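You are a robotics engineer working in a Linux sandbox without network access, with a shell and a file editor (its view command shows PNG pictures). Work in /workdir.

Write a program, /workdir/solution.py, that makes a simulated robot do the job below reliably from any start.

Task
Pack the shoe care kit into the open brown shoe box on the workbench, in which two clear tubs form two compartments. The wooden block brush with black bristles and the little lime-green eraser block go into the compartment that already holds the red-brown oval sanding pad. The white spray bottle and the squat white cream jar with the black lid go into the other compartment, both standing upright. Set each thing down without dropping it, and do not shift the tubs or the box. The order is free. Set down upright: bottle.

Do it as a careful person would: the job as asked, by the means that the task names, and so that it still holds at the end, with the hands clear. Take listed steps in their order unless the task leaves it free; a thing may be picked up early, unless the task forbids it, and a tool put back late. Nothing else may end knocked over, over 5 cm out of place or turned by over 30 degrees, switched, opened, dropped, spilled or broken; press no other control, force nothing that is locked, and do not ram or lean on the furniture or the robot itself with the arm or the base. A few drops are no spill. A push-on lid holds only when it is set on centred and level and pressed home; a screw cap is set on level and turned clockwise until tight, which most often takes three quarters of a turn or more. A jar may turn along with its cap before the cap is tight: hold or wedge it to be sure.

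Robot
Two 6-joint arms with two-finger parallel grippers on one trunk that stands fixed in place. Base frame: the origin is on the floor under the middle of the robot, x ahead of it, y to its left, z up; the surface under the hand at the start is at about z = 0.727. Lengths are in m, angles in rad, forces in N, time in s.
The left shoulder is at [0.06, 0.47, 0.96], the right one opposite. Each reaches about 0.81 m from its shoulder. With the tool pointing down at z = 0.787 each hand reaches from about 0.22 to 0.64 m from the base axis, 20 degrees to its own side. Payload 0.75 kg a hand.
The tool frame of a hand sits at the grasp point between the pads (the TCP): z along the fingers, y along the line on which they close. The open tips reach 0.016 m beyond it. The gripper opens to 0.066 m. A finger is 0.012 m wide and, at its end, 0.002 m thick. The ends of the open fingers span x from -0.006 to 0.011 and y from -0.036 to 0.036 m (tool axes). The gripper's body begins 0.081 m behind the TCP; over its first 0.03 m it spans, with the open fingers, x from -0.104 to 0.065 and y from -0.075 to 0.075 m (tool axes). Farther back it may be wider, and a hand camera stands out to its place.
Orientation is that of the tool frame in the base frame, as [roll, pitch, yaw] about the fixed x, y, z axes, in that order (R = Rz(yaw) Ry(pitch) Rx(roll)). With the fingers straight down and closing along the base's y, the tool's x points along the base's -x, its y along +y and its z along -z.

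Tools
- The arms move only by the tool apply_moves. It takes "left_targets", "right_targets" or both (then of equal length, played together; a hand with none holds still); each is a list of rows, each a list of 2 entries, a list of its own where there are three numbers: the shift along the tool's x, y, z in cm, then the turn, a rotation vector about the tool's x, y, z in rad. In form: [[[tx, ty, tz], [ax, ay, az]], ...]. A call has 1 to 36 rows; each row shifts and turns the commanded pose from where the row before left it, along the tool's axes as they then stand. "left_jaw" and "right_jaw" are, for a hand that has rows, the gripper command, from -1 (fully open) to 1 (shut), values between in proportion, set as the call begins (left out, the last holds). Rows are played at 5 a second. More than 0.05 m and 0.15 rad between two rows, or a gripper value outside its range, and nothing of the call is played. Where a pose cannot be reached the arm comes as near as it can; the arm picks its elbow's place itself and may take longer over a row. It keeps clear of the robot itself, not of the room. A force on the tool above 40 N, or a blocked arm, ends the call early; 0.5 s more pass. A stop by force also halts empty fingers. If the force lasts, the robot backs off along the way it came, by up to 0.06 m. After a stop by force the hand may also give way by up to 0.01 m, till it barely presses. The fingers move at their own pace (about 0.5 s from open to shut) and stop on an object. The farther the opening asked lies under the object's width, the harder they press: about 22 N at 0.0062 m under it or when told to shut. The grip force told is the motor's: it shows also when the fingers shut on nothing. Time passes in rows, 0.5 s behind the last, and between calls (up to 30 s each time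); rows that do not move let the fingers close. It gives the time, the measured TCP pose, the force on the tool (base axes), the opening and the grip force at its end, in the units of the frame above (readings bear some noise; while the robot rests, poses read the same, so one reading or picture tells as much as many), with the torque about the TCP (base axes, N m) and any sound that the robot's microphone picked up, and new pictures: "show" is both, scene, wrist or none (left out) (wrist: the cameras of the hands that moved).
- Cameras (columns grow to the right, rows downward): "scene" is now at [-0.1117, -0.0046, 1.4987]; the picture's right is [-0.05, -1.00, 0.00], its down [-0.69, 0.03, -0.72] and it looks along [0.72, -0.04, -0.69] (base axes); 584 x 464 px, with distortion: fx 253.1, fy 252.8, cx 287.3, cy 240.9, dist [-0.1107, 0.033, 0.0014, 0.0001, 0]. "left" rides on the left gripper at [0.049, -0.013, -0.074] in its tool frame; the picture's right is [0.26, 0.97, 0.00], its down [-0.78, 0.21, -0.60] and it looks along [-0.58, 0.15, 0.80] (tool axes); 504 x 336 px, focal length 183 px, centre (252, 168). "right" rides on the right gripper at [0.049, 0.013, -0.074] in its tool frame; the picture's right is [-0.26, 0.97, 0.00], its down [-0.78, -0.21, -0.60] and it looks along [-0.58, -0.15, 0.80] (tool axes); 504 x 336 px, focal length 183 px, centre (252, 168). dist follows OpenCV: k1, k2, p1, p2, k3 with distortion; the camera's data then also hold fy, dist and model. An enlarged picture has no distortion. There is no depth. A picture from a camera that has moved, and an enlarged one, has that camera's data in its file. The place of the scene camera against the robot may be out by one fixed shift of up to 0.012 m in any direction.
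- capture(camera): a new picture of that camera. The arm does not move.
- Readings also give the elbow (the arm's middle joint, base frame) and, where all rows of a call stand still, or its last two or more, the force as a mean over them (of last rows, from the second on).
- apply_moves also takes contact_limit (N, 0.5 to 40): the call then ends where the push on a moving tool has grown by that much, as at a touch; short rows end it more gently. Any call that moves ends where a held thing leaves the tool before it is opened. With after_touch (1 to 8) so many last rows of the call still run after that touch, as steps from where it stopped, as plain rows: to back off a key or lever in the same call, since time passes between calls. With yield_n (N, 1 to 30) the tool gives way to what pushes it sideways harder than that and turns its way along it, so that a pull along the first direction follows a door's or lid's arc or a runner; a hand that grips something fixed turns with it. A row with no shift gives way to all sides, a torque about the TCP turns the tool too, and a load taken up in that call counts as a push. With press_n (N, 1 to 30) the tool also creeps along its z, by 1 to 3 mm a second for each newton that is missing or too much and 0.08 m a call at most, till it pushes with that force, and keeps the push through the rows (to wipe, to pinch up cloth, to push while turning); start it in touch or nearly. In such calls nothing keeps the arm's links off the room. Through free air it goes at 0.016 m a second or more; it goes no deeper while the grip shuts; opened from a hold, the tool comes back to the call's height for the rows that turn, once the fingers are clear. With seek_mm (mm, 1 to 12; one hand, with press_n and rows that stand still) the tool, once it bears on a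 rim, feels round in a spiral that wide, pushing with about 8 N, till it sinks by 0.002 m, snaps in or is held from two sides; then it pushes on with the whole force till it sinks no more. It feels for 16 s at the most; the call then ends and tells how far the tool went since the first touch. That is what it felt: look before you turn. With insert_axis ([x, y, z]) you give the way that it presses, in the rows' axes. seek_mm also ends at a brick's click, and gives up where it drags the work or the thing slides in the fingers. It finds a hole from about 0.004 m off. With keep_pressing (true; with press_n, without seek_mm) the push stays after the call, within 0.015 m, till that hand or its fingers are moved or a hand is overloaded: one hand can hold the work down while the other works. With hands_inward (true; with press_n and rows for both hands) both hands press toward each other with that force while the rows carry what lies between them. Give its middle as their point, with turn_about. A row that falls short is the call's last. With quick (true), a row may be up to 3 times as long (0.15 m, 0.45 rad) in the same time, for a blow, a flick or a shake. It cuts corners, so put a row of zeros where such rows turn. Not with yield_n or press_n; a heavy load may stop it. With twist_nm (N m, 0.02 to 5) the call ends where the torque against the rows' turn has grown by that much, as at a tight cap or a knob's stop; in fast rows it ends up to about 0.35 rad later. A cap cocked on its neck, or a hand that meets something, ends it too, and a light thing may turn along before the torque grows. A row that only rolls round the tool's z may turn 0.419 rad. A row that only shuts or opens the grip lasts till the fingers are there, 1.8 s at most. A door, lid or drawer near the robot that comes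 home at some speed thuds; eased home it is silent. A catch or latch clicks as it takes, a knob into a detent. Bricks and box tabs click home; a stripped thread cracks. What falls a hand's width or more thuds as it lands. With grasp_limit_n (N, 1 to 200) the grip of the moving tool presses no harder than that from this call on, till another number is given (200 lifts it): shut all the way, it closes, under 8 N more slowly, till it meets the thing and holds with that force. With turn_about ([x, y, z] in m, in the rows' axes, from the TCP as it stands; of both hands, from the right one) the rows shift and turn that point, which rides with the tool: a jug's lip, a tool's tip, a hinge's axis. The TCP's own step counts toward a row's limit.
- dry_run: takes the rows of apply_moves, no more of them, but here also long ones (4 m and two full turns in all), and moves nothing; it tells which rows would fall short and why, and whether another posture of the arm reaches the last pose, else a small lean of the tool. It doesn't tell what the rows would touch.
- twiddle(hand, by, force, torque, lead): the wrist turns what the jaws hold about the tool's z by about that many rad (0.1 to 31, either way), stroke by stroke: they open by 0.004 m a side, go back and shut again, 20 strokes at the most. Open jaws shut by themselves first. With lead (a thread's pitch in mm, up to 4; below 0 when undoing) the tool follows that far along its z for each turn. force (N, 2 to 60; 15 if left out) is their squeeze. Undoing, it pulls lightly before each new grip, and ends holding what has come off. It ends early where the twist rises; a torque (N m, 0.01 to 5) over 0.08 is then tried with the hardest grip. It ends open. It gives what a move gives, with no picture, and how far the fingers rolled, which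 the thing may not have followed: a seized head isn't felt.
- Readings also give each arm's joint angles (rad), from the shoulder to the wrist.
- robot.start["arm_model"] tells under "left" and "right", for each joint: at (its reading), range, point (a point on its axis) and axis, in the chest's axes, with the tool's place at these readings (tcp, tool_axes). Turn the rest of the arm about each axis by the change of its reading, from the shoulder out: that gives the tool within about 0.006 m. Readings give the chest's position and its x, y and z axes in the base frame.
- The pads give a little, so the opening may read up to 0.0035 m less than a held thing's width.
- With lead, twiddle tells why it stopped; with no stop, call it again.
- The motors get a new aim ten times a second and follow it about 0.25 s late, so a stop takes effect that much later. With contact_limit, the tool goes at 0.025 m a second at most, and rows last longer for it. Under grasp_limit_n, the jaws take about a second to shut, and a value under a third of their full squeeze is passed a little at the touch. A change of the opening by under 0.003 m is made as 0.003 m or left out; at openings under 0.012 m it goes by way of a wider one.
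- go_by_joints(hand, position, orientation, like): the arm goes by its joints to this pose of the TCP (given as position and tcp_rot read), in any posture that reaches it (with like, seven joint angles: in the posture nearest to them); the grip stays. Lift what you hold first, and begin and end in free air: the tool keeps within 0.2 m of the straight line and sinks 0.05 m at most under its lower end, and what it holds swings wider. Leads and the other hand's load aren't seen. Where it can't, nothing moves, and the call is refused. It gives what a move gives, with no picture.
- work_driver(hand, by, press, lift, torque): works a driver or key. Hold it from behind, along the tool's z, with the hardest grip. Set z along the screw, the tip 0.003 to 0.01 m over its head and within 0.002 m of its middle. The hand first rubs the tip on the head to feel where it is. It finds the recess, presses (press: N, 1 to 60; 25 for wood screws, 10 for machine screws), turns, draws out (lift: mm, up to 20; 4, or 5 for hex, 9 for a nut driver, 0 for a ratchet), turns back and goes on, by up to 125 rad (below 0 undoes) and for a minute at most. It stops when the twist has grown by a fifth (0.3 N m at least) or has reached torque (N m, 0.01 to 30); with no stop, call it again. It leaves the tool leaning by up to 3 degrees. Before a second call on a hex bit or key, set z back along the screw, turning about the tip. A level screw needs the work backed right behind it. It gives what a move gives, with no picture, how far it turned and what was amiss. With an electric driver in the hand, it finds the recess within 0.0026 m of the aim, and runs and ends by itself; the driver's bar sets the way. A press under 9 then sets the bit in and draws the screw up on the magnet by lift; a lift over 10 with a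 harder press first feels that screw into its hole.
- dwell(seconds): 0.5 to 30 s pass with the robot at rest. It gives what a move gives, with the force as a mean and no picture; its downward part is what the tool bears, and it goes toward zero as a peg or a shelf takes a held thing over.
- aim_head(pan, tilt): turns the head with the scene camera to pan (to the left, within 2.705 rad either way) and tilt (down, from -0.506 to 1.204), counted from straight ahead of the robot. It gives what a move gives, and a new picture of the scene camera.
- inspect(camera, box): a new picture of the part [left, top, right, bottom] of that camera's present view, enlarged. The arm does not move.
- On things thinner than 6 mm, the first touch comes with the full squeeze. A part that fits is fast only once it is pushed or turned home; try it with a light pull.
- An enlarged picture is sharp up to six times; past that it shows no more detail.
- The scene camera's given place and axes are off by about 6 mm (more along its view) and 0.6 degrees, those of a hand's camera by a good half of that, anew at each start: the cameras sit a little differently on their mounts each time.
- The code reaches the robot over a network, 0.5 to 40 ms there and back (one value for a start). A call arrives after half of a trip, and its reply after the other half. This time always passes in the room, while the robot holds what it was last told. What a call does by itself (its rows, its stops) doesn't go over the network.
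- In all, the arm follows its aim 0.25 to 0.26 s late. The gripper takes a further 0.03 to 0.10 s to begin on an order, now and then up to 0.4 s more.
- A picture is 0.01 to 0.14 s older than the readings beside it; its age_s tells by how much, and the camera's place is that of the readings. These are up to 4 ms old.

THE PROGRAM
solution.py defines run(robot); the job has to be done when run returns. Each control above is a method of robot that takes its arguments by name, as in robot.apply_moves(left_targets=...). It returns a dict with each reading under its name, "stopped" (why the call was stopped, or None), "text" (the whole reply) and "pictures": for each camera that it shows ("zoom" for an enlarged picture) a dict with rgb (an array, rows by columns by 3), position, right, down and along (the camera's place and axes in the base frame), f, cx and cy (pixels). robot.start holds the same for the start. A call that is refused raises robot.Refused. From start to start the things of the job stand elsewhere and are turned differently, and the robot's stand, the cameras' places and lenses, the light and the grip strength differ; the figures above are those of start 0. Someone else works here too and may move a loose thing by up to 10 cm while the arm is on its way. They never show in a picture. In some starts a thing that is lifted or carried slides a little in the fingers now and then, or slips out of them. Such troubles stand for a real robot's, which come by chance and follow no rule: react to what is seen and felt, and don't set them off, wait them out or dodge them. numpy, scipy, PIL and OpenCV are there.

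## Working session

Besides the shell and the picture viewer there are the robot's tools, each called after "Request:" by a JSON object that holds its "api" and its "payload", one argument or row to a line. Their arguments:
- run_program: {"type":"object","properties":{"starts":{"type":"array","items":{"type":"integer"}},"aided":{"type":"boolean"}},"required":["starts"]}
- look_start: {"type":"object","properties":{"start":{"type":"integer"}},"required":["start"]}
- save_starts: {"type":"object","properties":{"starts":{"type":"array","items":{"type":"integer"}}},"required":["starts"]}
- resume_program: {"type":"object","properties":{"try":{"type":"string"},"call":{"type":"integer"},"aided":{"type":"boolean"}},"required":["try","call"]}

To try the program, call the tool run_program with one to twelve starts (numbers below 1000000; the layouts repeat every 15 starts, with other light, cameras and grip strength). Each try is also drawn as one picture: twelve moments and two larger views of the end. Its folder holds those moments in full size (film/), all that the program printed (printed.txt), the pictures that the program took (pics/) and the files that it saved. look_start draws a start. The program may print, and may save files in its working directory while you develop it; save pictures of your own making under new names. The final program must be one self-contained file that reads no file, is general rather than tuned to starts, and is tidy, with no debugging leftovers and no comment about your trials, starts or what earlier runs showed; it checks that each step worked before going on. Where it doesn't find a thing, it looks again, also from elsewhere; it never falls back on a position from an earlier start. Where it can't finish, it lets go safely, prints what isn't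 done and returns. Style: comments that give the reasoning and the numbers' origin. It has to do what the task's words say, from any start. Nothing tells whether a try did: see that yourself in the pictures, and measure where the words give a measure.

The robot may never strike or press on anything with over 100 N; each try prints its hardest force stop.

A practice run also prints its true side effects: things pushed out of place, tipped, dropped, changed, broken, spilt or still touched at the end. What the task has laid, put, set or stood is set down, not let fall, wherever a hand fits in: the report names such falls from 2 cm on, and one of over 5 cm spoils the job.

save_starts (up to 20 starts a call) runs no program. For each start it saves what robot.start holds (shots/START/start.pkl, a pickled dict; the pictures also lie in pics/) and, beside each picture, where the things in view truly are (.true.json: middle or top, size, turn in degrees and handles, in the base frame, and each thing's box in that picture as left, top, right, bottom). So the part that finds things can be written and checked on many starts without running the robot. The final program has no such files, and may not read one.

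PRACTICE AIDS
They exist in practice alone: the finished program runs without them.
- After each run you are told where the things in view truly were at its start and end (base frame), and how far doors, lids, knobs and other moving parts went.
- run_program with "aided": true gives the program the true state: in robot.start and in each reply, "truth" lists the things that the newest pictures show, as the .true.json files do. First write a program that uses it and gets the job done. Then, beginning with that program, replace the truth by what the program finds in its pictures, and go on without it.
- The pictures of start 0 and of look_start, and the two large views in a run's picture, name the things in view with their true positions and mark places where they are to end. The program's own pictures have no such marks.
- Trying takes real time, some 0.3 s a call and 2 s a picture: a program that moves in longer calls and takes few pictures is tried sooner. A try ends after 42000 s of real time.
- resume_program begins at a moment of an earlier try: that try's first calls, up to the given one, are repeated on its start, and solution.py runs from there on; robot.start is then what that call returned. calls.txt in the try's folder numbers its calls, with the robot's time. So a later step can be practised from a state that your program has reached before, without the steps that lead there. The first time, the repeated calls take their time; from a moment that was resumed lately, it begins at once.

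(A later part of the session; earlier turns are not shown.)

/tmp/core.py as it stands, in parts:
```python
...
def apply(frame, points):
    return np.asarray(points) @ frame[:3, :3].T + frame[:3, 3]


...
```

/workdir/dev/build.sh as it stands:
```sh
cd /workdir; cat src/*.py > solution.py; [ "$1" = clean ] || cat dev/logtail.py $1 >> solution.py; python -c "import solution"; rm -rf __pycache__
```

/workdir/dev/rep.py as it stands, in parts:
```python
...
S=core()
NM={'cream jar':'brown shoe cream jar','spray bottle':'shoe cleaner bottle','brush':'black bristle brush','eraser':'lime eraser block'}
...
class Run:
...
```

Request:
{"api": "run_program", "payload": {
  "starts": [762330,401101,879197,502443,931699,828740,977241,877342,790973,671049,178510,976106]
}}

```text
start 762330: the program ran to its end; ended at 354 s after 224 calls; force stops 0; side effects: none; picture: runs/021_start762330/film.png
truly, at the start (base frame, m): brown shoe cream jar middle [0.45, 0.24, 0.748], turned -90.0 degrees; suds box top [0.5, 0.07, 0.735], turned -90.0 degrees; black bristle brush middle [0.464, -0.261, 0.744], turned 32.0 degrees; rinse box top [0.5, -0.07, 0.735], turned -90.0 degrees; lime eraser block middle [0.254, -0.202, 0.731], turned -131.0 degrees; shoe cleaner bottle middle [0.297, 0.087, 0.796], turned 90.0 degrees; shoe cleaner spray button middle [0.297, 0.087, 0.886], slid to -0.0 (shut 0.0, open 0.006); shoe cleaner spray top middle [0.297, 0.087, 0.863], turned 90.0 degrees; cream jar lid middle [0.45, 0.24, 0.766], turned -90.0 degrees; soapy water box middle [0.5, 0.07, 0.76], turned -90.0 degrees; brown shoe box middle [0.5, 0.0, 0.78], turned -90.0 degrees; rinse water box middle [0.5, -0.07, 0.762], turned -90.0 degrees; oval sanding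 pad middle [0.5, -0.07, 0.737], turned -90.0 degrees; sneaker tongue middle [0.758, 0.068, 0.837], turned to 6.0 degrees (shut 0.0, open 115.0)
truly, at the end (base frame, m): brown shoe cream jar middle [0.53, 0.061, 0.756], turned -90.0 degrees; suds box top [0.501, 0.069, 0.735], turned -90.0 degrees; black bristle brush middle [0.504, -0.078, 0.756], turned 0.0 degrees; rinse box top [0.501, -0.069, 0.735], turned -90.0 degrees; lime eraser block middle [0.507, -0.046, 0.744], turned -180.0 degrees; shoe cleaner bottle middle [0.466, 0.079, 0.804], turned -179.0 degrees; brown shoe box lid middle [0.34, -0.53, 0.742], turned -90.0 degrees; black trainer middle [0.533, -0.45, 0.779], turned 90.0 degrees; sponge middle [0.535, -0.705, 0.743]
truly, parts that move: shoe cleaner spray button slides from 0 (shut) to 6 (open) mm: -0 at the start, -0 to -0 on the way, -0 at the end; sneaker tongue turns from 0 (shut) to 115 (open) degrees: 6 at the start, 6 to 6 on the way, 6 at the end

start 401101: the program ran to its end; ended at 374 s after 241 calls; force stops 0; side effects: none; picture: runs/021_start401101/film.png
truly, at the start (base frame, m): brown shoe cream jar middle [0.45, 0.24, 0.748], turned -90.0 degrees; suds box top [0.5, 0.07, 0.735], turned -90.0 degrees; black bristle brush middle [0.345, -0.284, 0.744], turned 21.0 degrees; rinse box top [0.5, -0.07, 0.735], turned -90.0 degrees; lime eraser block middle [0.302, 0.011, 0.731], turned 147.0 degrees; shoe cleaner bottle middle [0.242, 0.179, 0.796], turned 149.0 degrees; shoe cleaner spray button middle [0.242, 0.179, 0.886], slid to -0.0 (shut 0.0, open 0.006); shoe cleaner spray top middle [0.242, 0.179, 0.863], turned 149.0 degrees; rinse water box middle [0.5, -0.07, 0.762], turned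 -90.0 degrees; oval sanding pad middle [0.5, -0.07, 0.737], turned -90.0 degrees; brown shoe box middle [0.5, 0.0, 0.78], turned -90.0 degrees; cream jar lid middle [0.45, 0.24, 0.766], turned -90.0 degrees; soapy water box middle [0.5, 0.07, 0.76], turned -90.0 degrees
truly, at the end (base frame, m): brown shoe cream jar middle [0.533, 0.061, 0.756], turned -90.0 degrees; suds box top [0.5, 0.07, 0.735], turned -90.0 degrees; black bristle brush middle [0.508, -0.082, 0.756], turned 0.0 degrees; rinse box top [0.5, -0.07, 0.735], turned -90.0 degrees; lime eraser block middle [0.503, -0.049, 0.744], turned -180.0 degrees; shoe cleaner bottle middle [0.467, 0.077, 0.804], turned 148.0 degrees; brown shoe box lid middle [0.34, -0.53, 0.742], turned -90.0 degrees; black trainer middle [0.533, -0.45, 0.779], turned 90.0 degrees
truly, parts that move: shoe cleaner spray button slides from 0 (shut) to 6 (open) mm: -0 at the start, -0 to -0 on the way, -0 at the end; sneaker tongue turns from 0 (shut) to 115 (open) degrees: 6 at the start, 6 to 6 on the way, 6 at the end
Packing the brush: the brush is no longer where it was.

start 879197: the program ran to its end; ended at 368 s after 230 calls; force stops 0; side effects: none; picture: runs/021_start879197/film.png
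truly, at the start (base frame, m): brown shoe cream jar middle [0.45, 0.19, 0.748], turned -90.0 degrees; suds box top [0.5, 0.02, 0.735], turned -90.0 degrees; black bristle brush middle [0.399, -0.344, 0.744], turned -114.0 degrees; rinse box top [0.5, -0.12, 0.735], turned -90.0 degrees; lime eraser block middle [0.234, -0.228, 0.731], turned -76.0 degrees; shoe cleaner bottle middle [0.337, 0.153, 0.796], turned 18.0 degrees; shoe cleaner spray button middle [0.337, 0.153, 0.886], slid to -0.0 (shut 0.0, open 0.006); shoe cleaner spray top middle [0.337, 0.153, 0.863], turned 18.0 degrees; cream jar lid middle [0.45, 0.19, 0.766], turned -90.0 degrees; soapy water box middle [0.5, 0.02, 0.76], turned -90.0 degrees; brown shoe box middle [0.5, -0.05, 0.78], turned -90.0 degrees; rinse water box middle [0.5, -0.12, 0.762], turned -90.0 degrees; oval sanding pad middle [0.5, -0.12, 0.737], turned -90.0 degrees
truly, at the end (base frame, m): brown shoe cream jar middle [0.532, 0.013, 0.756], turned -60.0 degrees; suds box top [0.501, 0.019, 0.735], turned -90.0 degrees; black bristle brush middle [0.512, -0.129, 0.756], turned 180.0 degrees; rinse box top [0.5, -0.12, 0.735], turned -90.0 degrees; lime eraser block middle [0.504, -0.099, 0.744], turned -180.0 degrees; shoe cleaner bottle middle [0.466, 0.027, 0.804], turned 39.0 degrees; brown shoe box lid middle [0.34, -0.58, 0.742], turned -90.0 degrees; black trainer middle [0.533, -0.5, 0.779], turned 90.0 degrees
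truly, parts that move: shoe cleaner spray button slides from 0 (shut) to 6 (open) mm: -0 at the start, -0 to -0 on the way, -0 at the end; sneaker tongue turns from 0 (shut) to 115 (open) degrees: 6 at the start, 6 to 6 on the way, 6 at the end

start 502443: the program ran to its end; ended at 387 s after 247 calls; force stops 0; side effects: none; picture: runs/021_start502443/film.png
truly, at the start (base frame, m): brown shoe cream jar middle [0.45, 0.29, 0.748], turned -90.0 degrees; suds box top [0.5, 0.12, 0.735], turned -90.0 degrees; black bristle brush middle [0.397, -0.235, 0.744], turned 53.0 degrees; rinse box top [0.5, -0.02, 0.735], turned -90.0 degrees; lime eraser block middle [0.348, -0.121, 0.731], turned -16.0 degrees; shoe cleaner bottle middle [0.25, 0.092, 0.796], turned -50.0 degrees; shoe cleaner spray button middle [0.25, 0.092, 0.886], slid to -0.0 (shut 0.0, open 0.006); shoe cleaner spray top middle [0.25, 0.092, 0.863], turned -50.0 degrees; cream jar lid middle [0.45, 0.29, 0.766], turned -90.0 degrees; rinse water box middle [0.5, -0.02, 0.762], turned -90.0 degrees; soapy water box middle [0.5, 0.12, 0.76], turned -90.0 degrees; oval sanding pad middle [0.5, -0.02, 0.737], turned -90.0 degrees; brown shoe box middle [0.5, 0.05, 0.78], turned -90.0 degrees
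truly, at the end (base frame, m): brown shoe cream jar middle [0.532, 0.118, 0.756], turned -90.0 degrees; suds box top [0.501, 0.12, 0.735], turned -90.0 degrees; black bristle brush middle [0.517, -0.026, 0.756], turned 0.0 degrees; rinse box top [0.5, -0.018, 0.735], turned -90.0 degrees; lime eraser block middle [0.514, 0.003, 0.744], turned 0.0 degrees; shoe cleaner bottle middle [0.468, 0.111, 0.804], turned -180.0 degrees; brown shoe box lid middle [0.34, -0.48, 0.742], turned -90.0 degrees; black trainer middle [0.533, -0.4, 0.779], turned 90.0 degrees; sponge middle [0.535, -0.655, 0.743]
truly, parts that move: shoe cleaner spray button slides from 0 (shut) to 6 (open) mm: -0 at the start, -0 to -0 on the way, -0 at the end; sneaker tongue turns from 0 (shut) to 115 (open) degrees: 6 at the start, 6 to 6 on the way, 6 at the end
Packing the eraser: the eraser is no longer where it was.

start 931699: the program ran to its end; ended at 358 s after 224 calls; force stops 0; side effects: none; picture: runs/021_start931699/film.png
truly, at the start (base frame, m): brown shoe cream jar middle [0.45, 0.24, 0.748], turned -90.0 degrees; suds box top [0.5, 0.07, 0.735], turned -90.0 degrees; black bristle brush middle [0.306, -0.322, 0.744], turned -8.0 degrees; rinse box top [0.5, -0.07, 0.735], turned -90.0 degrees; lime eraser block middle [0.304, -0.178, 0.731], turned 137.0 degrees; shoe cleaner bottle middle [0.291, 0.268, 0.796], turned 8.0 degrees; shoe cleaner spray button middle [0.291, 0.268, 0.886], slid to -0.0 (shut 0.0, open 0.006); shoe cleaner spray top middle [0.291, 0.268, 0.863], turned 8.0 degrees; cream jar lid middle [0.45, 0.24, 0.766], turned -90.0 degrees; rinse water box middle [0.5, -0.07, 0.762], turned -90.0 degrees; oval sanding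 pad middle [0.5, -0.07, 0.737], turned -90.0 degrees; brown shoe box middle [0.5, 0.0, 0.78], turned -90.0 degrees; soapy water box middle [0.5, 0.07, 0.76], turned -90.0 degrees; black trainer middle [0.533, -0.45, 0.779], turned 90.0 degrees; brown shoe box lid middle [0.34, -0.53, 0.742], turned -90.0 degrees
truly, at the end (base frame, m): brown shoe cream jar middle [0.531, 0.065, 0.756], turned -100.0 degrees; suds box top [0.501, 0.069, 0.735], turned -90.0 degrees; black bristle brush middle [0.502, -0.081, 0.756], turned -7.0 degrees; rinse box top [0.5, -0.07, 0.735], turned -90.0 degrees; lime eraser block middle [0.505, -0.049, 0.744], turned 180.0 degrees; shoe cleaner bottle middle [0.47, 0.073, 0.804], turned 59.0 degrees; brown shoe box lid middle [0.34, -0.53, 0.742], turned -90.0 degrees; black trainer middle [0.533, -0.45, 0.779], turned 90.0 degrees
truly, parts that move: shoe cleaner spray button slides from 0 (shut) to 6 (open) mm: -0 at the start, -0 to -0 on the way, -0 at the end; sneaker tongue turns from 0 (shut) to 115 (open) degrees: 6 at the start, 6 to 6 on the way, 6 at the end

start 828740: the program ran to its end; ended at 417 s after 254 calls; force stops 0; side effects: none; picture: runs/021_start828740/film.png
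truly, at the start (base frame, m): brown shoe cream jar middle [0.45, 0.19, 0.748], turned -90.0 degrees; suds box top [0.5, 0.02, 0.735], turned -90.0 degrees; black bristle brush middle [0.263, -0.328, 0.744], turned 73.0 degrees; rinse box top [0.5, -0.12, 0.735], turned -90.0 degrees; lime eraser block middle [0.291, -0.098, 0.731], turned 173.0 degrees; shoe cleaner bottle middle [0.329, 0.135, 0.796], turned -168.0 degrees; shoe cleaner spray button middle [0.329, 0.135, 0.886], slid to -0.0 (shut 0.0, open 0.006); shoe cleaner spray top middle [0.329, 0.135, 0.863], turned -168.0 degrees; cream jar lid middle [0.45, 0.19, 0.766], turned -90.0 degrees; rinse water box middle [0.5, -0.12, 0.762], turned -90.0 degrees; brown shoe box middle [0.5, -0.05, 0.78], turned -90.0 degrees; oval sanding pad middle [0.5, -0.12, 0.737], turned -90.0 degrees; soapy water box middle [0.5, 0.02, 0.76], turned -90.0 degrees
truly, at the end (base frame, m): brown shoe cream jar middle [0.532, 0.012, 0.756], turned -50.0 degrees; suds box top [0.5, 0.019, 0.735], turned -90.0 degrees; black bristle brush middle [0.519, -0.126, 0.756], turned 0.0 degrees; rinse box top [0.501, -0.119, 0.735], turned -90.0 degrees; lime eraser block middle [0.507, -0.095, 0.744], turned 2.0 degrees; shoe cleaner bottle middle [0.464, 0.03, 0.804], turned -168.0 degrees; brown shoe box lid middle [0.34, -0.58, 0.742], turned -90.0 degrees; black trainer middle [0.533, -0.5, 0.779], turned 90.0 degrees
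truly, parts that move: shoe cleaner spray button slides from 0 (shut) to 6 (open) mm: -0 at the start, -0 to -0 on the way, -0 at the end; sneaker tongue turns from 0 (shut) to 115 (open) degrees: 6 at the start, 6 to 6 on the way, 6 at the end
Packing the eraser: the fingers do not get down beside the eraser.

start 977241: the program ran to its end; ended at 362 s after 225 calls; force stops 0; side effects: none; picture: runs/021_start977241/film.png
truly, at the start (base frame, m): brown shoe cream jar middle [0.4, 0.29, 0.748], turned -90.0 degrees; suds box top [0.45, 0.12, 0.735], turned -90.0 degrees; black bristle brush middle [0.318, -0.231, 0.744], turned 86.0 degrees; rinse box top [0.45, -0.02, 0.735], turned -90.0 degrees; lime eraser block middle [0.307, -0.114, 0.731], turned 2.0 degrees; shoe cleaner bottle middle [0.246, 0.171, 0.796], turned 83.0 degrees; shoe cleaner spray button middle [0.246, 0.171, 0.886], slid to -0.0 (shut 0.0, open 0.006); shoe cleaner spray top middle [0.246, 0.171, 0.863], turned 83.0 degrees; rinse water box middle [0.45, -0.02, 0.762], turned -90.0 degrees; brown shoe box middle [0.45, 0.05, 0.78], turned -90.0 degrees; oval sanding pad middle [0.45, -0.02, 0.737], turned -90.0 degrees; cream jar lid middle [0.4, 0.29, 0.766], turned -90.0 degrees; soapy water box middle [0.45, 0.12, 0.76], turned -90.0 degrees; sneaker tongue middle [0.708, 0.118, 0.837], turned to 6.0 degrees (shut 0.0, open 115.0); pale shoe brush middle [0.699, -0.001, 0.749], turned 134.0 degrees; black trainer middle [0.483, -0.4, 0.779], turned 90.0 degrees
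truly, at the end (base frame, m): brown shoe cream jar middle [0.482, 0.121, 0.756], turned 0.0 degrees; suds box top [0.451, 0.119, 0.735], turned -90.0 degrees; black bristle brush middle [0.448, -0.016, 0.756], turned 17.0 degrees; rinse box top [0.452, -0.02, 0.735], turned -90.0 degrees; lime eraser block middle [0.492, -0.044, 0.743], turned -13.0 degrees; shoe cleaner bottle middle [0.419, 0.112, 0.804], turned -77.0 degrees; brown shoe box lid middle [0.29, -0.48, 0.742], turned -90.0 degrees; sponge middle [0.485, -0.655, 0.743]; black trainer middle [0.483, -0.4, 0.779], turned 90.0 degrees; shoe dryer door middle [0.485, -0.866, 0.836], turned to 0.0 degrees (shut 0.0, open 115.0)
truly, parts that move: shoe cleaner spray button slides from 0 (shut) to 6 (open) mm: -0 at the start, -0 to -0 on the way, -0 at the end; sneaker tongue turns from 0 (shut) to 115 (open) degrees: 6 at the start, 6 to 6 on the way, 6 at the end; shoe dryer door turns from 0 (shut) to 115 (open) degrees: 0 at the start, 0 to 0 on the way, 0 at the end

start 877342: the program ran to its end; ended at 356 s after 223 calls; force stops 0; side effects: none; picture: runs/021_start877342/film.png
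truly, at the start (base frame, m): brown shoe cream jar middle [0.45, 0.24, 0.748], turned -90.0 degrees; suds box top [0.5, 0.07, 0.735], turned -90.0 degrees; black bristle brush middle [0.353, -0.247, 0.744], turned 129.0 degrees; rinse box top [0.5, -0.07, 0.735], turned -90.0 degrees; lime eraser block middle [0.314, -0.049, 0.731], turned 151.0 degrees; shoe cleaner bottle middle [0.277, 0.077, 0.796], turned -135.0 degrees; shoe cleaner spray button middle [0.277, 0.077, 0.886], slid to -0.0 (shut 0.0, open 0.006); shoe cleaner spray top middle [0.277, 0.077, 0.863], turned -135.0 degrees; rinse water box middle [0.5, -0.07, 0.762], turned -90.0 degrees; oval sanding pad middle [0.5, -0.07, 0.737], turned -90.0 degrees; brown shoe box middle [0.5, 0.0, 0.78], turned -90.0 degrees; cream jar lid middle [0.45, 0.24, 0.766], turned -90.0 degrees; soapy water box middle [0.5, 0.07, 0.76], turned -90.0 degrees
truly, at the end (base frame, m): brown shoe cream jar middle [0.533, 0.063, 0.756], turned -90.0 degrees; suds box top [0.501, 0.069, 0.735], turned -90.0 degrees; black bristle brush middle [0.506, -0.076, 0.756], turned 0.0 degrees; rinse box top [0.501, -0.069, 0.735], turned -90.0 degrees; lime eraser block middle [0.508, -0.044, 0.744], turned -178.0 degrees; shoe cleaner bottle middle [0.466, 0.063, 0.804], turned -85.0 degrees; brown shoe box lid middle [0.34, -0.53, 0.742], turned -90.0 degrees; black trainer middle [0.533, -0.45, 0.779], turned 90.0 degrees; sponge middle [0.535, -0.705, 0.743]
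truly, parts that move: shoe cleaner spray button slides from 0 (shut) to 6 (open) mm: -0 at the start, -0 to -0 on the way, -0 at the end; sneaker tongue turns from 0 (shut) to 115 (open) degrees: 6 at the start, 6 to 6 on the way, 6 at the end

start 790973: the program ran to its end; ended at 408 s after 251 calls; force stops 0; side effects: none; picture: runs/021_start790973/film.png
truly, at the start (base frame, m): brown shoe cream jar middle [0.45, 0.24, 0.748], turned -90.0 degrees; suds box top [0.5, 0.07, 0.735], turned -90.0 degrees; black bristle brush middle [0.517, -0.231, 0.744], turned -46.0 degrees; rinse box top [0.5, -0.07, 0.735], turned -90.0 degrees; lime eraser block middle [0.309, 0.022, 0.731], turned -6.0 degrees; shoe cleaner bottle middle [0.354, 0.236, 0.796], turned 104.0 degrees; shoe cleaner spray button middle [0.354, 0.236, 0.886], slid to -0.0 (shut 0.0, open 0.006); shoe cleaner spray top middle [0.354, 0.236, 0.863], turned 104.0 degrees; rinse water box middle [0.5, -0.07, 0.762], turned -90.0 degrees; brown shoe box middle [0.5, 0.0, 0.78], turned -90.0 degrees; oval sanding pad middle [0.5, -0.07, 0.737], turned -90.0 degrees; cream jar lid middle [0.45, 0.24, 0.766], turned -90.0 degrees; soapy water box middle [0.5, 0.07, 0.76], turned -90.0 degrees
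truly, at the end (base frame, m): brown shoe cream jar middle [0.532, 0.062, 0.756], turned -9.0 degrees; suds box top [0.501, 0.069, 0.735], turned -90.0 degrees; black bristle brush middle [0.51, -0.079, 0.756], turned 0.0 degrees; rinse box top [0.5, -0.07, 0.735], turned -90.0 degrees; lime eraser block middle [0.505, -0.047, 0.744], turned 1.0 degrees; shoe cleaner bottle middle [0.467, 0.068, 0.804], turned 155.0 degrees; brown shoe box lid middle [0.34, -0.53, 0.742], turned -90.0 degrees; black trainer middle [0.533, -0.45, 0.779], turned 90.0 degrees
truly, parts that move: shoe cleaner spray button slides from 0 (shut) to 6 (open) mm: -0 at the start, -0 to -0 on the way, -0 at the end; sneaker tongue turns from 0 (shut) to 115 (open) degrees: 6 at the start, 6 to 6 on the way, 6 at the end
Packing the brush: the brush is no longer where it was.

start 671049: the program ran to its end; ended at 360 s after 221 calls; force stops 0; side effects: none; picture: runs/021_start671049/film.png
truly, at the start (base frame, m): brown shoe cream jar middle [0.45, 0.34, 0.748], turned -90.0 degrees; suds box top [0.5, 0.17, 0.735], turned -90.0 degrees; black bristle brush middle [0.284, -0.217, 0.744], turned 139.0 degrees; rinse box top [0.5, 0.03, 0.735], turned -90.0 degrees; lime eraser block middle [0.259, -0.001, 0.731], turned 1.0 degrees; shoe cleaner bottle middle [0.264, 0.294, 0.796], turned -53.0 degrees; shoe cleaner spray button middle [0.264, 0.294, 0.886], slid to -0.0 (shut 0.0, open 0.006); shoe cleaner spray top middle [0.264, 0.294, 0.863], turned -53.0 degrees; cream jar lid middle [0.45, 0.34, 0.766], turned -90.0 degrees; soapy water box middle [0.5, 0.17, 0.76], turned -90.0 degrees; brown shoe box middle [0.5, 0.1, 0.78], turned -90.0 degrees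; rinse water box middle [0.5, 0.03, 0.762], turned -90.0 degrees; oval sanding pad middle [0.5, 0.03, 0.737], turned -90.0 degrees; sneaker tongue middle [0.758, 0.168, 0.837], turned to 6.0 degrees (shut 0.0, open 115.0)
truly, at the end (base frame, m): brown shoe cream jar middle [0.531, 0.173, 0.756], turned 0.0 degrees; suds box top [0.5, 0.17, 0.735], turned -90.0 degrees; black bristle brush middle [0.507, 0.034, 0.756], turned 24.0 degrees; rinse box top [0.5, 0.03, 0.735], turned -90.0 degrees; lime eraser block middle [0.543, 0.009, 0.743], turned 166.0 degrees; shoe cleaner bottle middle [0.468, 0.162, 0.804], turned 167.0 degrees; brown shoe box lid middle [0.34, -0.43, 0.742], turned -90.0 degrees; sponge middle [0.535, -0.605, 0.743]
truly, parts that move: shoe cleaner spray button slides from 0 (shut) to 6 (open) mm: -0 at the start, -0 to -0 on the way, -0 at the end; sneaker tongue turns from 0 (shut) to 115 (open) degrees: 6 at the start, 6 to 6 on the way, 6 at the end; dryer heat dial turns from -50 (shut) to 50 (open) degrees: -50 at the start, -50 to -50 on the way, -50 at the end; shoe dryer door turns from 0 (shut) to 115 (open) degrees: 0 at the start, 0 to 0 on the way, 0 at the end

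start 178510: the program ran to its end; ended at 372 s after 228 calls; force stops 0; side effects: none; picture: runs/021_start178510/film.png
truly, at the start (base frame, m): brown shoe cream jar middle [0.45, 0.29, 0.748], turned -90.0 degrees; suds box top [0.5, 0.12, 0.735], turned -90.0 degrees; black bristle brush middle [0.4, -0.243, 0.744], turned 51.0 degrees; rinse box top [0.5, -0.02, 0.735], turned -90.0 degrees; lime eraser block middle [0.307, -0.078, 0.731], turned -46.0 degrees; shoe cleaner bottle middle [0.342, 0.267, 0.796], turned 149.0 degrees; shoe cleaner spray button middle [0.342, 0.267, 0.886], slid to -0.0 (shut 0.0, open 0.006); shoe cleaner spray top middle [0.342, 0.267, 0.863], turned 149.0 degrees; rinse water box middle [0.5, -0.02, 0.762], turned -90.0 degrees; oval sanding pad middle [0.5, -0.02, 0.737], turned -90.0 degrees; brown shoe box middle [0.5, 0.05, 0.78], turned -90.0 degrees; soapy water box middle [0.5, 0.12, 0.76], turned -90.0 degrees; cream jar lid middle [0.45, 0.29, 0.766], turned -90.0 degrees; black trainer middle [0.533, -0.4, 0.779], turned 90.0 degrees
truly, at the end (base frame, m): brown shoe cream jar middle [0.529, 0.125, 0.756], turned 56.0 degrees; suds box top [0.501, 0.119, 0.735], turned -90.0 degrees; black bristle brush middle [0.515, -0.029, 0.756], turned 13.0 degrees; rinse box top [0.5, -0.02, 0.735], turned -90.0 degrees; lime eraser block middle [0.506, 0.004, 0.744], turned 1.0 degrees; shoe cleaner bottle middle [0.468, 0.108, 0.804], turned -2.0 degrees; brown shoe box lid middle [0.34, -0.48, 0.742], turned -90.0 degrees; sponge middle [0.535, -0.655, 0.743]; black trainer middle [0.533, -0.4, 0.779], turned 90.0 degrees
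truly, parts that move: shoe cleaner spray button slides from 0 (shut) to 6 (open) mm: -0 at the start, -0 to -0 on the way, -0 at the end; sneaker tongue turns from 0 (shut) to 115 (open) degrees: 6 at the start, 6 to 6 on the way, 6 at the end

start 976106: the program ran to its end; ended at 354 s after 224 calls; force stops 0; side effects: none; picture: runs/021_start976106/film.png
truly, at the start (base frame, m): brown shoe cream jar middle [0.5, 0.24, 0.748], turned -90.0 degrees; suds box top [0.55, 0.07, 0.735], turned -90.0 degrees; black bristle brush middle [0.316, -0.179, 0.744], turned -138.0 degrees; rinse box top [0.55, -0.07, 0.735], turned -90.0 degrees; lime eraser block middle [0.316, -0.03, 0.731], turned -149.0 degrees; shoe cleaner bottle middle [0.294, 0.065, 0.796], turned 137.0 degrees; shoe cleaner spray button middle [0.294, 0.065, 0.886], slid to -0.0 (shut 0.0, open 0.006); shoe cleaner spray top middle [0.294, 0.065, 0.863], turned 137.0 degrees; rinse water box middle [0.55, -0.07, 0.762], turned -90.0 degrees; brown shoe box middle [0.55, 0.0, 0.78], turned -90.0 degrees; oval sanding pad middle [0.55, -0.07, 0.737], turned -90.0 degrees; cream jar lid middle [0.5, 0.24, 0.766], turned -90.0 degrees; soapy water box middle [0.55, 0.07, 0.76], turned -90.0 degrees
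truly, at the end (base frame, m): brown shoe cream jar middle [0.585, 0.061, 0.756], turned -101.0 degrees; suds box top [0.551, 0.07, 0.735], turned -90.0 degrees; black bristle brush middle [0.549, -0.069, 0.756], turned 156.0 degrees; rinse box top [0.551, -0.07, 0.735], turned -90.0 degrees; lime eraser block middle [0.58, -0.044, 0.744], turned 176.0 degrees; shoe cleaner bottle middle [0.52, 0.077, 0.804], turned -164.0 degrees; brown shoe box lid middle [0.39, -0.53, 0.742], turned -90.0 degrees
truly, parts that move: shoe cleaner spray button slides from 0 (shut) to 6 (open) mm: -0 at the start, -0 to -0 on the way, -0 at the end; sneaker tongue turns from 0 (shut) to 115 (open) degrees: 6 at the start, 6 to 6 on the way, 6 at the end
```

```bash
cd /workdir && cp solution.py dev/solution_021.py; ls runs/021_start828740; ls runs/021_start828740/pics | grep png | tr '\n' ' '; sed -n 86,125p runs/021_start828740/calls.txt | cut -c1-200
```

```text
calls.txt
film
film.png
pics
printed.txt
solution.py
000_left.png 000_right.png 000_scene.png 004_scene.png 005_zoom.png 006_zoom.png 010_left.png 012_left.png 014_left.png 017_left.png 019_left.png 021_left.png 024_zoom.png 028_right.png 031_right.png 033_right.png 035_right.png 038_right.png 040_right.png 043_zoom.png 044_zoom.png 046_zoom.png 047_zoom.png 048_zoom.png 049_zoom.png 050_zoom.png 054_left.png 060_left.png 063_left.png 072_zoom.png 074_left.png 077_left.png 078_zoom.png 084_left.png 102_left.png 105_zoom.png 106_zoom.png 107_zoom.png 108_zoom.png 111_right.png 116_right.png 120_right.png 139_zoom.png 140_zoom.png 141_zoom.png 142_zoom.png 145_right.png 150_right.png 153_right.png 161_zoom.png 163_right.png 167_right.png 168_zoom.png 173_right.png 192_right.png 195_zoom.png 196_zoom.png 197_zoom.png 199_right.png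 205_right.png 208_right.png 215_zoom.png 218_right.png 220_right.png 221_zoom.png 227_right.png 242_right.png 244_zoom.png 245_zoom.png 247_left.png 253_left.png 256_left.png 265_left.png 267_left.png 268_zoom.png 274_left.png 290_left.png 86 141.8 s inspect
87 142.2 s inspect
88 143.2 s inspect
89 154.8 s apply_moves
90 154.8 s capture
91 156.8 s apply_moves
92 158.1 s apply_moves
93 161.2 s apply_moves
94 162.6 s apply_moves
95 162.6 s capture
96 164.1 s apply_moves
97 165.5 s apply_moves
98 165.5 s capture
99 167.0 s apply_moves
100 168.1 s apply_moves
101 169.2 s apply_moves
102 170.4 s apply_moves
103 171.5 s apply_moves
104 172.6 s apply_moves
105 173.8 s apply_moves
106 174.9 s apply_moves
107 176.0 s apply_moves
108 177.1 s apply_moves
109 178.7 s apply_moves
110 180.8 s apply_moves
111 182.7 s apply_moves
112 185.7 s apply_moves
113 187.2 s apply_moves
114 192.1 s apply_moves
115 192.2 s inspect
116 192.2 s inspect
117 192.4 s inspect
118 193.3 s inspect
119 206.1 s apply_moves
120 206.1 s capture
121 208.0 s apply_moves
122 209.5 s apply_moves
123 212.6 s apply_moves
124 214.0 s apply_moves
125 214.0 s capture
```

View /workdir/runs/021_start828740/film.png

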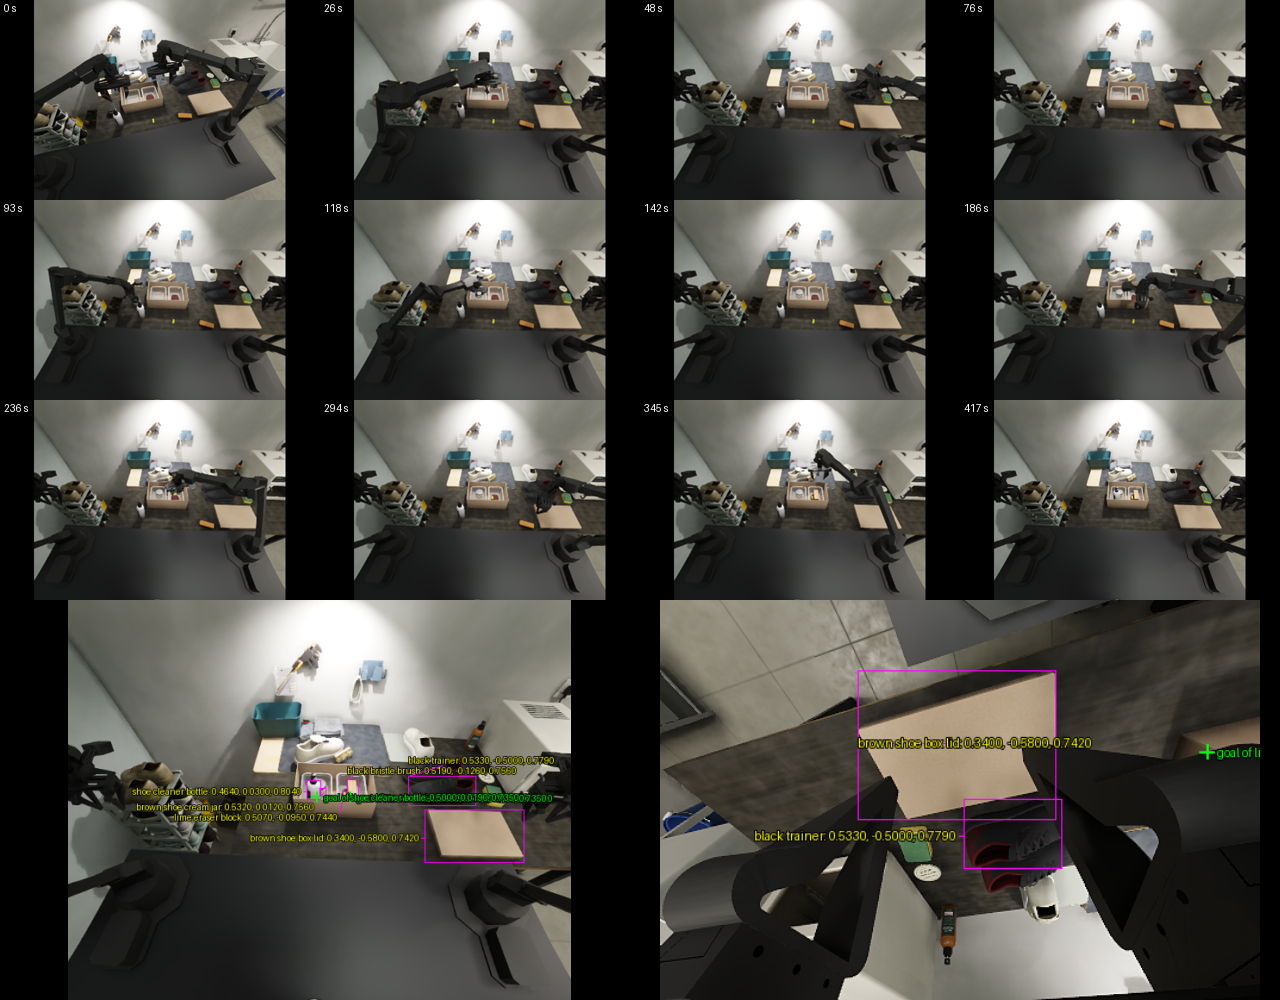

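```bash
cd /workdir && bash dev/build.sh && python -c "
from PIL import Image
d='runs/021_start828740/pics/'
im=Image.new('RGB',(1008,672))
for k,n in enumerate(['116_right','120_right','150_right','153_right']): im.paste(Image.open(d+n+'.png'),(504*(k%2),336*(k//2)))
im.save('/tmp/o.png')"
```

```text
(no output)
```

View /tmp/o.png

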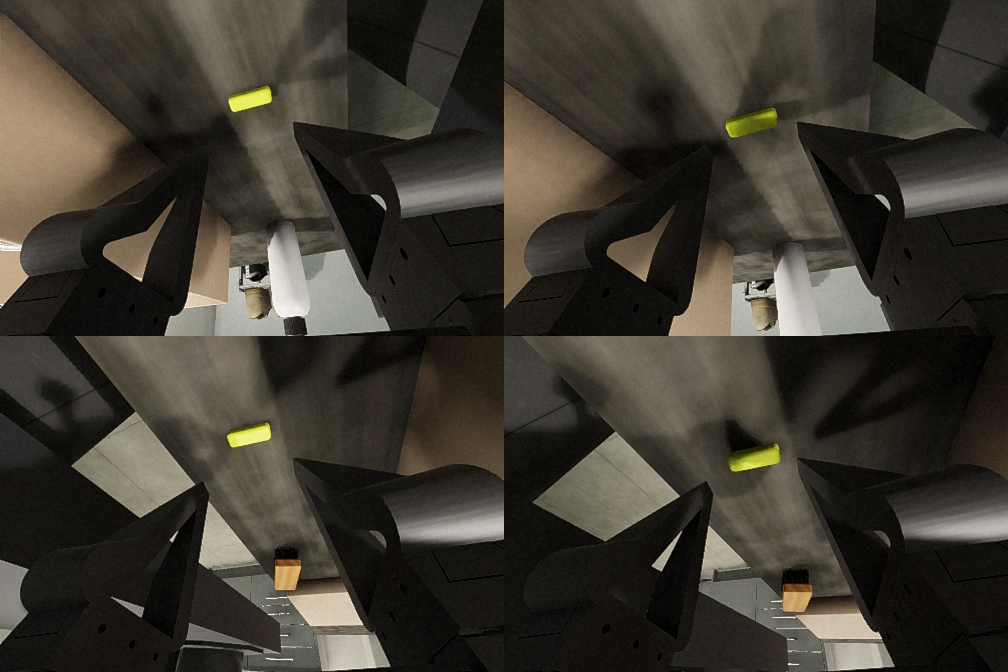

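Request:
{"api": "run_program", "payload": {
  "starts": [828740],
  "aided": true
}}

```text
start 828740: the program ran to its end; ended at 352 s after 225 calls; force stops 0; side effects: none; picture: runs/022_start828740/film.png
truly, at the start (base frame, m): brown shoe cream jar middle [0.45, 0.19, 0.748], turned -90.0 degrees; suds box top [0.5, 0.02, 0.735], turned -90.0 degrees; black bristle brush middle [0.263, -0.328, 0.744], turned 73.0 degrees; rinse box top [0.5, -0.12, 0.735], turned -90.0 degrees; lime eraser block middle [0.291, -0.098, 0.731], turned 173.0 degrees; shoe cleaner bottle middle [0.329, 0.135, 0.796], turned -168.0 degrees; shoe cleaner spray button middle [0.329, 0.135, 0.886], slid to -0.0 (shut 0.0, open 0.006); shoe cleaner spray top middle [0.329, 0.135, 0.863], turned -168.0 degrees; cream jar lid middle [0.45, 0.19, 0.766], turned -90.0 degrees; rinse water box middle [0.5, -0.12, 0.762], turned -90.0 degrees; brown shoe box middle [0.5, -0.05, 0.78], turned -90.0 degrees; oval sanding pad middle [0.5, -0.12, 0.737], turned -90.0 degrees; soapy water box middle [0.5, 0.02, 0.76], turned -90.0 degrees
truly, at the end (base frame, m): brown shoe cream jar middle [0.53, 0.015, 0.756], turned -59.0 degrees; suds box top [0.5, 0.02, 0.735], turned -90.0 degrees; black bristle brush middle [0.51, -0.131, 0.756], turned 1.0 degrees; rinse box top [0.502, -0.118, 0.735], turned -90.0 degrees; lime eraser block middle [0.506, -0.098, 0.744], turned -179.0 degrees; shoe cleaner bottle middle [0.462, 0.031, 0.804], turned -168.0 degrees; brown shoe box lid middle [0.34, -0.58, 0.742], turned -90.0 degrees; black trainer middle [0.533, -0.5, 0.779], turned 90.0 degrees
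truly, parts that move: shoe cleaner spray button slides from 0 (shut) to 6 (open) mm: -0 at the start, -0 to -0 on the way, -0 at the end; sneaker tongue turns from 0 (shut) to 115 (open) degrees: 6 at the start, 6 to 6 on the way, 6 at the end
robot time 352 s, 225 calls, cpu 53 s
```

```bash
cd /workdir && python dev/rep.py 022_start828740 all 88 108 | cut -c1-170; cat > dev/takestat.py <<'E'
import sys; sys.path.insert(0,'/workdir/dev')
from rep import *
import glob,os
out={k:[] for k in NM}
for d in sorted(sum([glob.glob('/workdir/runs/'+a+'_*/log.pkl') for a in sys.argv[1:]],[])):
    r=Run(d.split('/')[-2]); last=[]
    for e in r.ev:
        k=e['kind']
        if k=='plan': cur=e['thing']; last=[]
        if k=='move' and e['who'][:2]==['descend','take']: last.append(S.apply(e['pose']-e['goal'],S.UP*S.TIP)*1e3)
        if k=='gap' and e['want']==0 and last: out[cur].append((norm(last[-1][:2]),last[-1][2],norm(last[-2][:2]),len(last))); last=[]
for k,v in out.items():
    a=np.array(v); print(k,len(a)); print(' xy',np.sort(a[:,0]).round(1)[-8:],' z',np.sort(a[:,1]).round(1)[-8:],'zmean',a[:,1].mean().round(1),' xy before',np.sort(a[:,2]).round(1)[-5:], np.bincount(a[:,3].astype(int)))
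E
python dev/takestat.py 015 016 017 018 019 020 022
cat > solution.py <<'E'
def run(robot):
    s=robot.start
    print({k:s[k] for k in s if k.startswith('right_')})
    robot.capture(camera='right')
E
```

```text
89 PLAN eraser right c0.21 lean 10 {'width': 0.034, 'z': -0.002, 'ahead': 0.0, 'yaw': 1.5707963267948966, 'cost': 0.0}
90 travel: 942[0 0 0] 
91 fit eraser v36 q0.65 err (-2.0 2.9 0.5) yaw -0.0 confirm<follow
91 fit spray bottle v36 q0.63 err (-2.1 6.1 0.2) confirm<follow
92 travel: 942[0 0 1] 
93 gap r 54 -> 53.8
94 take: 816[0 1 3] 801[0 0 0] 
96 fit eraser v37 q0.70 err (-2.7 3.1 1.5) yaw 0.6 confirm<track
97 take: 781[1 -1 1] 766[0 -1 0] 
99 fit eraser v38 q0.61 err (-3.1 3.3 0.8) yaw -1.0 confirm<track
100 take: 761[-1 1 -1] 757[-1 0 -1] 746[1 1 2] 742[1 1 2] 744[0 0 0] 
105 gap r 0 -> 30.8
106 fit spray bottle v39 q0.82 err (-0.3 0.1 0.1) confirm<follow
107 carry: 764[-1 -2 -4] 
108 inhand eraser v40 q0.74 err (-2.3 3.2 -0.1) yaw -0.7 tilt 0/1 slide (1.1 -0.0 2.6) [ 0.1  0.  -0.2]
108 final eraser (500.5 -96.5 743.5) yaw -0 tilt 0 clear (12.6 16.8 21.2 14.5)
cream jar 33
 xy [1.4 1.4 1.5 1.6 1.6 1.6 2.3 2.4]  z [0.3 0.3 0.4 0.7 0.9 1.1 1.3 1.4] zmean -0.3  xy before [1.5 2.  2.2 2.3 3.1] [ 0  0  0  0  0  0  0  0  0 26  6  1]
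spray bottle 32
 xy [1.  1.  1.3 1.3 1.3 1.4 1.4 2.3]  z [0.5 0.5 0.6 0.7 0.7 0.8 0.8 1.2] zmean -0.1  xy before [1.1 1.2 1.2 1.2 1.5] [ 0  0  0  0  0  0  0  0  0 27  4  1]
brush 35
 xy [1.2 1.4 1.5 1.6 1.6 2.1 2.2 2.6]  z [0.5 0.5 0.5 0.5 0.5 0.8 0.9 1. ] zmean -0.1  xy before [2.1 2.3 2.6 2.8 3.1] [ 0  0  0  0  0  0  0  0  6 28  0  1]
eraser 34
 xy [2.1 2.2 2.3 2.6 2.7 2.7 2.8 2.8]  z [3.6 3.7 4.  4.1 4.2 4.9 5.5 6.4] zmean 3.0  xy before [2.  2.1 2.3 2.4 2.8] [ 0  0  0  0  0  0  0  0 25  8  1]
```

Request:
{"api": "resume_program", "payload": {
  "try": "021_start828740",
  "call": 106
}}

```text
start 828740: the program ran to its end; ended at 175 s after 1 calls; force stops 0; side effects: none; picture: runs/023_start828740/film.png
truly, at the start (base frame, m): brown shoe cream jar middle [0.45, 0.19, 0.748], turned -90.0 degrees; suds box top [0.5, 0.02, 0.735], turned -90.0 degrees; black bristle brush middle [0.263, -0.328, 0.744], turned 73.0 degrees; rinse box top [0.5, -0.12, 0.735], turned -90.0 degrees; lime eraser block middle [0.291, -0.098, 0.731], turned 173.0 degrees; shoe cleaner bottle middle [0.329, 0.135, 0.796], turned -168.0 degrees; shoe cleaner spray button middle [0.329, 0.135, 0.886], slid to -0.0 (shut 0.0, open 0.006); shoe cleaner spray top middle [0.329, 0.135, 0.863], turned -168.0 degrees; cream jar lid middle [0.45, 0.19, 0.766], turned -90.0 degrees; rinse water box middle [0.5, -0.12, 0.762], turned -90.0 degrees; brown shoe box middle [0.5, -0.05, 0.78], turned -90.0 degrees; oval sanding pad middle [0.5, -0.12, 0.737], turned -90.0 degrees; soapy water box middle [0.5, 0.02, 0.76], turned -90.0 degrees
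truly, at the end (base frame, m): brown shoe cream jar middle [0.532, 0.012, 0.756], turned -50.0 degrees; suds box top [0.5, 0.02, 0.735], turned -90.0 degrees; black bristle brush middle [0.263, -0.328, 0.744], turned 73.0 degrees; rinse box top [0.5, -0.12, 0.735], turned -90.0 degrees; lime eraser block middle [0.291, -0.098, 0.731], turned 173.0 degrees; shoe cleaner bottle middle [0.329, 0.135, 0.796], turned -168.0 degrees; oval sanding pad middle [0.5, -0.12, 0.737], turned -90.0 degrees; rinse water box middle [0.5, -0.12, 0.762], turned -90.0 degrees; brown shoe box middle [0.5, -0.05, 0.78], turned -90.0 degrees; soapy water box middle [0.5, 0.02, 0.76], turned -90.0 degrees; shoe cleaner spray top middle [0.329, 0.135, 0.863], turned -168.0 degrees; cream jar lid middle [0.532, 0.012, 0.774], turned -50.0 degrees; shoe cleaner spray button middle [0.329, 0.135, 0.886], slid to -0.0 (shut 0.0, open 0.006)
truly, parts that move: shoe cleaner spray button slides from 0 (shut) to 6 (open) mm: -0 at the start, -0 to -0 on the way, -0 at the end; sneaker tongue turns from 0 (shut) to 115 (open) degrees: 6 at the start, 6 to 6 on the way, 6 at the end
{'right_position': [0.2947, -0.0929, 0.7492], 'right_tcp_rot': [3.117, 0.215, -1.757], 'right_contact_force': [5.2, 7.9, -8.0], 'right_mean force': [5.9, 8.41, -7.78], 'right_torque': [0.22, -0.29, 0.02], 'right_finger_gap': 0.0538, 'right_finger_force': 0.0, 'right_joint angles': [0.965, 0.59, 0.0, 1.864, 0.223, 0.511, -0.606], 'right_elbow': [0.183, -0.2922, 1.176]}
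```

Request:
{"api": "resume_program", "payload": {
  "try": "021_start828740",
  "call": 104
}}

```text
start 828740: the program ran to its end; ended at 173 s after 1 calls; force stops 0; side effects: none; picture: runs/024_start828740/film.png
truly, at the start (base frame, m): brown shoe cream jar middle [0.45, 0.19, 0.748], turned -90.0 degrees; suds box top [0.5, 0.02, 0.735], turned -90.0 degrees; black bristle brush middle [0.263, -0.328, 0.744], turned 73.0 degrees; rinse box top [0.5, -0.12, 0.735], turned -90.0 degrees; lime eraser block middle [0.291, -0.098, 0.731], turned 173.0 degrees; shoe cleaner bottle middle [0.329, 0.135, 0.796], turned -168.0 degrees; shoe cleaner spray button middle [0.329, 0.135, 0.886], slid to -0.0 (shut 0.0, open 0.006); shoe cleaner spray top middle [0.329, 0.135, 0.863], turned -168.0 degrees; cream jar lid middle [0.45, 0.19, 0.766], turned -90.0 degrees; rinse water box middle [0.5, -0.12, 0.762], turned -90.0 degrees; brown shoe box middle [0.5, -0.05, 0.78], turned -90.0 degrees; oval sanding pad middle [0.5, -0.12, 0.737], turned -90.0 degrees; soapy water box middle [0.5, 0.02, 0.76], turned -90.0 degrees
truly, at the end (base frame, m): brown shoe cream jar middle [0.532, 0.012, 0.756], turned -50.0 degrees; suds box top [0.5, 0.02, 0.735], turned -90.0 degrees; black bristle brush middle [0.263, -0.328, 0.744], turned 73.0 degrees; rinse box top [0.5, -0.12, 0.735], turned -90.0 degrees; lime eraser block middle [0.291, -0.098, 0.731], turned 173.0 degrees; shoe cleaner bottle middle [0.329, 0.135, 0.796], turned -168.0 degrees; oval sanding pad middle [0.5, -0.12, 0.737], turned -90.0 degrees; rinse water box middle [0.5, -0.12, 0.762], turned -90.0 degrees; brown shoe box middle [0.5, -0.05, 0.78], turned -90.0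 degrees; soapy water box middle [0.5, 0.02, 0.76], turned -90.0 degrees; shoe cleaner spray top middle [0.329, 0.135, 0.863], turned -168.0 degrees; cream jar lid middle [0.532, 0.012, 0.774], turned -50.0 degrees; shoe cleaner spray button middle [0.329, 0.135, 0.886], slid to -0.0 (shut 0.0, open 0.006)
truly, parts that move: shoe cleaner spray button slides from 0 (shut) to 6 (open) mm: -0 at the start, -0 to -0 on the way, -0 at the end; sneaker tongue turns from 0 (shut) to 115 (open) degrees: 6 at the start, 6 to 6 on the way, 6 at the end
{'right_position': [0.2954, -0.0923, 0.7492], 'right_tcp_rot': [3.116, 0.218, -1.757], 'right_contact_force': [-3.0, -3.4, -3.4], 'right_mean force': [-2.31, -2.86, -2.04], 'right_torque': [0.26, -0.18, -0.08], 'right_finger_gap': 0.0538, 'right_finger_force': 0.1, 'right_joint angles': [0.965, 0.592, 0.0, 1.862, 0.229, 0.511, -0.613], 'right_elbow': [0.184, -0.2922, 1.176]}
```

Request:
{"api": "resume_program", "payload": {
  "try": "021_start828740",
  "call": 103
}}

```text
start 828740: the program ran to its end; ended at 172 s after 1 calls; force stops 0; side effects: none; picture: runs/025_start828740/film.png
truly, at the start (base frame, m): brown shoe cream jar middle [0.45, 0.19, 0.748], turned -90.0 degrees; suds box top [0.5, 0.02, 0.735], turned -90.0 degrees; black bristle brush middle [0.263, -0.328, 0.744], turned 73.0 degrees; rinse box top [0.5, -0.12, 0.735], turned -90.0 degrees; lime eraser block middle [0.291, -0.098, 0.731], turned 173.0 degrees; shoe cleaner bottle middle [0.329, 0.135, 0.796], turned -168.0 degrees; shoe cleaner spray button middle [0.329, 0.135, 0.886], slid to -0.0 (shut 0.0, open 0.006); shoe cleaner spray top middle [0.329, 0.135, 0.863], turned -168.0 degrees; cream jar lid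 middle [0.45, 0.19, 0.766], turned -90.0 degrees; rinse water box middle [0.5, -0.12, 0.762], turned -90.0 degrees; brown shoe box middle [0.5, -0.05, 0.78], turned -90.0 degrees; oval sanding pad middle [0.5, -0.12, 0.737], turned -90.0 degrees; soapy water box middle [0.5, 0.02, 0.76], turned -90.0 degrees
truly, at the end (base frame, m): brown shoe cream jar middle [0.532, 0.012, 0.756], turned -50.0 degrees; suds box top [0.5, 0.02, 0.735], turned -90.0 degrees; black bristle brush middle [0.263, -0.328, 0.744], turned 73.0 degrees; rinse box top [0.5, -0.12, 0.735], turned -90.0 degrees; lime eraser block middle [0.291, -0.098, 0.731], turned 173.0 degrees; shoe cleaner bottle middle [0.329, 0.135, 0.796], turned -168.0 degrees; oval sanding pad middle [0.5, -0.12, 0.737], turned -90.0 degrees; rinse water box middle [0.5, -0.12, 0.762], turned -90.0 degrees; brown shoe box middle [0.5, -0.05, 0.78], turned -90.0 degrees; soapy water box middle [0.5, 0.02, 0.76], turned -90.0 degrees; shoe cleaner spray top middle [0.329, 0.135, 0.863], turned -168.0 degrees; cream jar lid middle [0.532, 0.012, 0.774], turned -50.0 degrees; shoe cleaner spray button middle [0.329, 0.135, 0.886], slid to -0.0 (shut 0.0, open 0.006)
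truly, parts that move: shoe cleaner spray button slides from 0 (shut) to 6 (open) mm: -0 at the start, -0 to -0 on the way, -0 at the end; sneaker tongue turns from 0 (shut) to 115 (open) degrees: 6 at the start, 6 to 6 on the way, 6 at the end
{'right_position': [0.2953, -0.0913, 0.749], 'right_tcp_rot': [3.116, 0.225, -1.75], 'right_contact_force': [0.3, 0.6, 13.1], 'right_mean force': [0.54, 0.25, 13.97], 'right_torque': [-0.17, 0.45, 0.29], 'right_finger_gap': 0.0546, 'right_finger_force': 1.3, 'right_joint angles': [0.963, 0.592, 0.0, 1.864, 0.241, 0.504, -0.632], 'right_elbow': [0.184, -0.2922, 1.176]}
```

```bash
cd /workdir && cp dev/solution_021.py solution.py; ls runs/02[345]_start828740/pics; python - <<'E'
import pickle,numpy as np
o=pickle.load(open('runs/022_start828740/log.pkl','rb'))
for e in o['ev']:
    if e['kind']=='call' and 97<=e['n']<=105: print(e['n'],e['name'],e['reply'].get('right_position'),e['reply'].get('right_tcp_rot'),e['reply'].get('right_contact_force'))
E
```

```text
runs/023_start828740/pics:
132_right.json
132_right.png

runs/024_start828740/pics:
129_right.json
129_right.png

runs/025_start828740/pics:
128_right.json
128_right.png
97 apply_moves [0.2918, -0.0961, 0.7873] [3.112, 0.213, -1.768] [2.8, 2.6, 5.1]
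98 apply_moves [0.2918, -0.0961, 0.7706] [3.117, 0.208, -1.77] [2.5, 1.2, 5.5]
99 capture None None None
100 apply_moves [0.2903, -0.0949, 0.7647] [3.117, 0.213, -1.792] [2.7, 2.6, 5.0]
101 apply_moves [0.2904, -0.0958, 0.76] [3.117, 0.209, -1.796] [-3.9, -6.1, 4.6]
102 apply_moves [0.2929, -0.0943, 0.7523] [3.122, 0.213, -1.792] [-7.0, -8.5, 6.2]
103 apply_moves [0.2933, -0.095, 0.7489] [3.117, 0.218, -1.797] [3.6, 5.0, 10.7]
104 apply_moves [0.2934, -0.0951, 0.749] [3.117, 0.218, -1.797] [0.5, 2.8, 4.1]
105 apply_moves [0.2934, -0.0954, 0.749] [3.117, 0.216, -1.797] [0.8, 2.8, 0.4]
```

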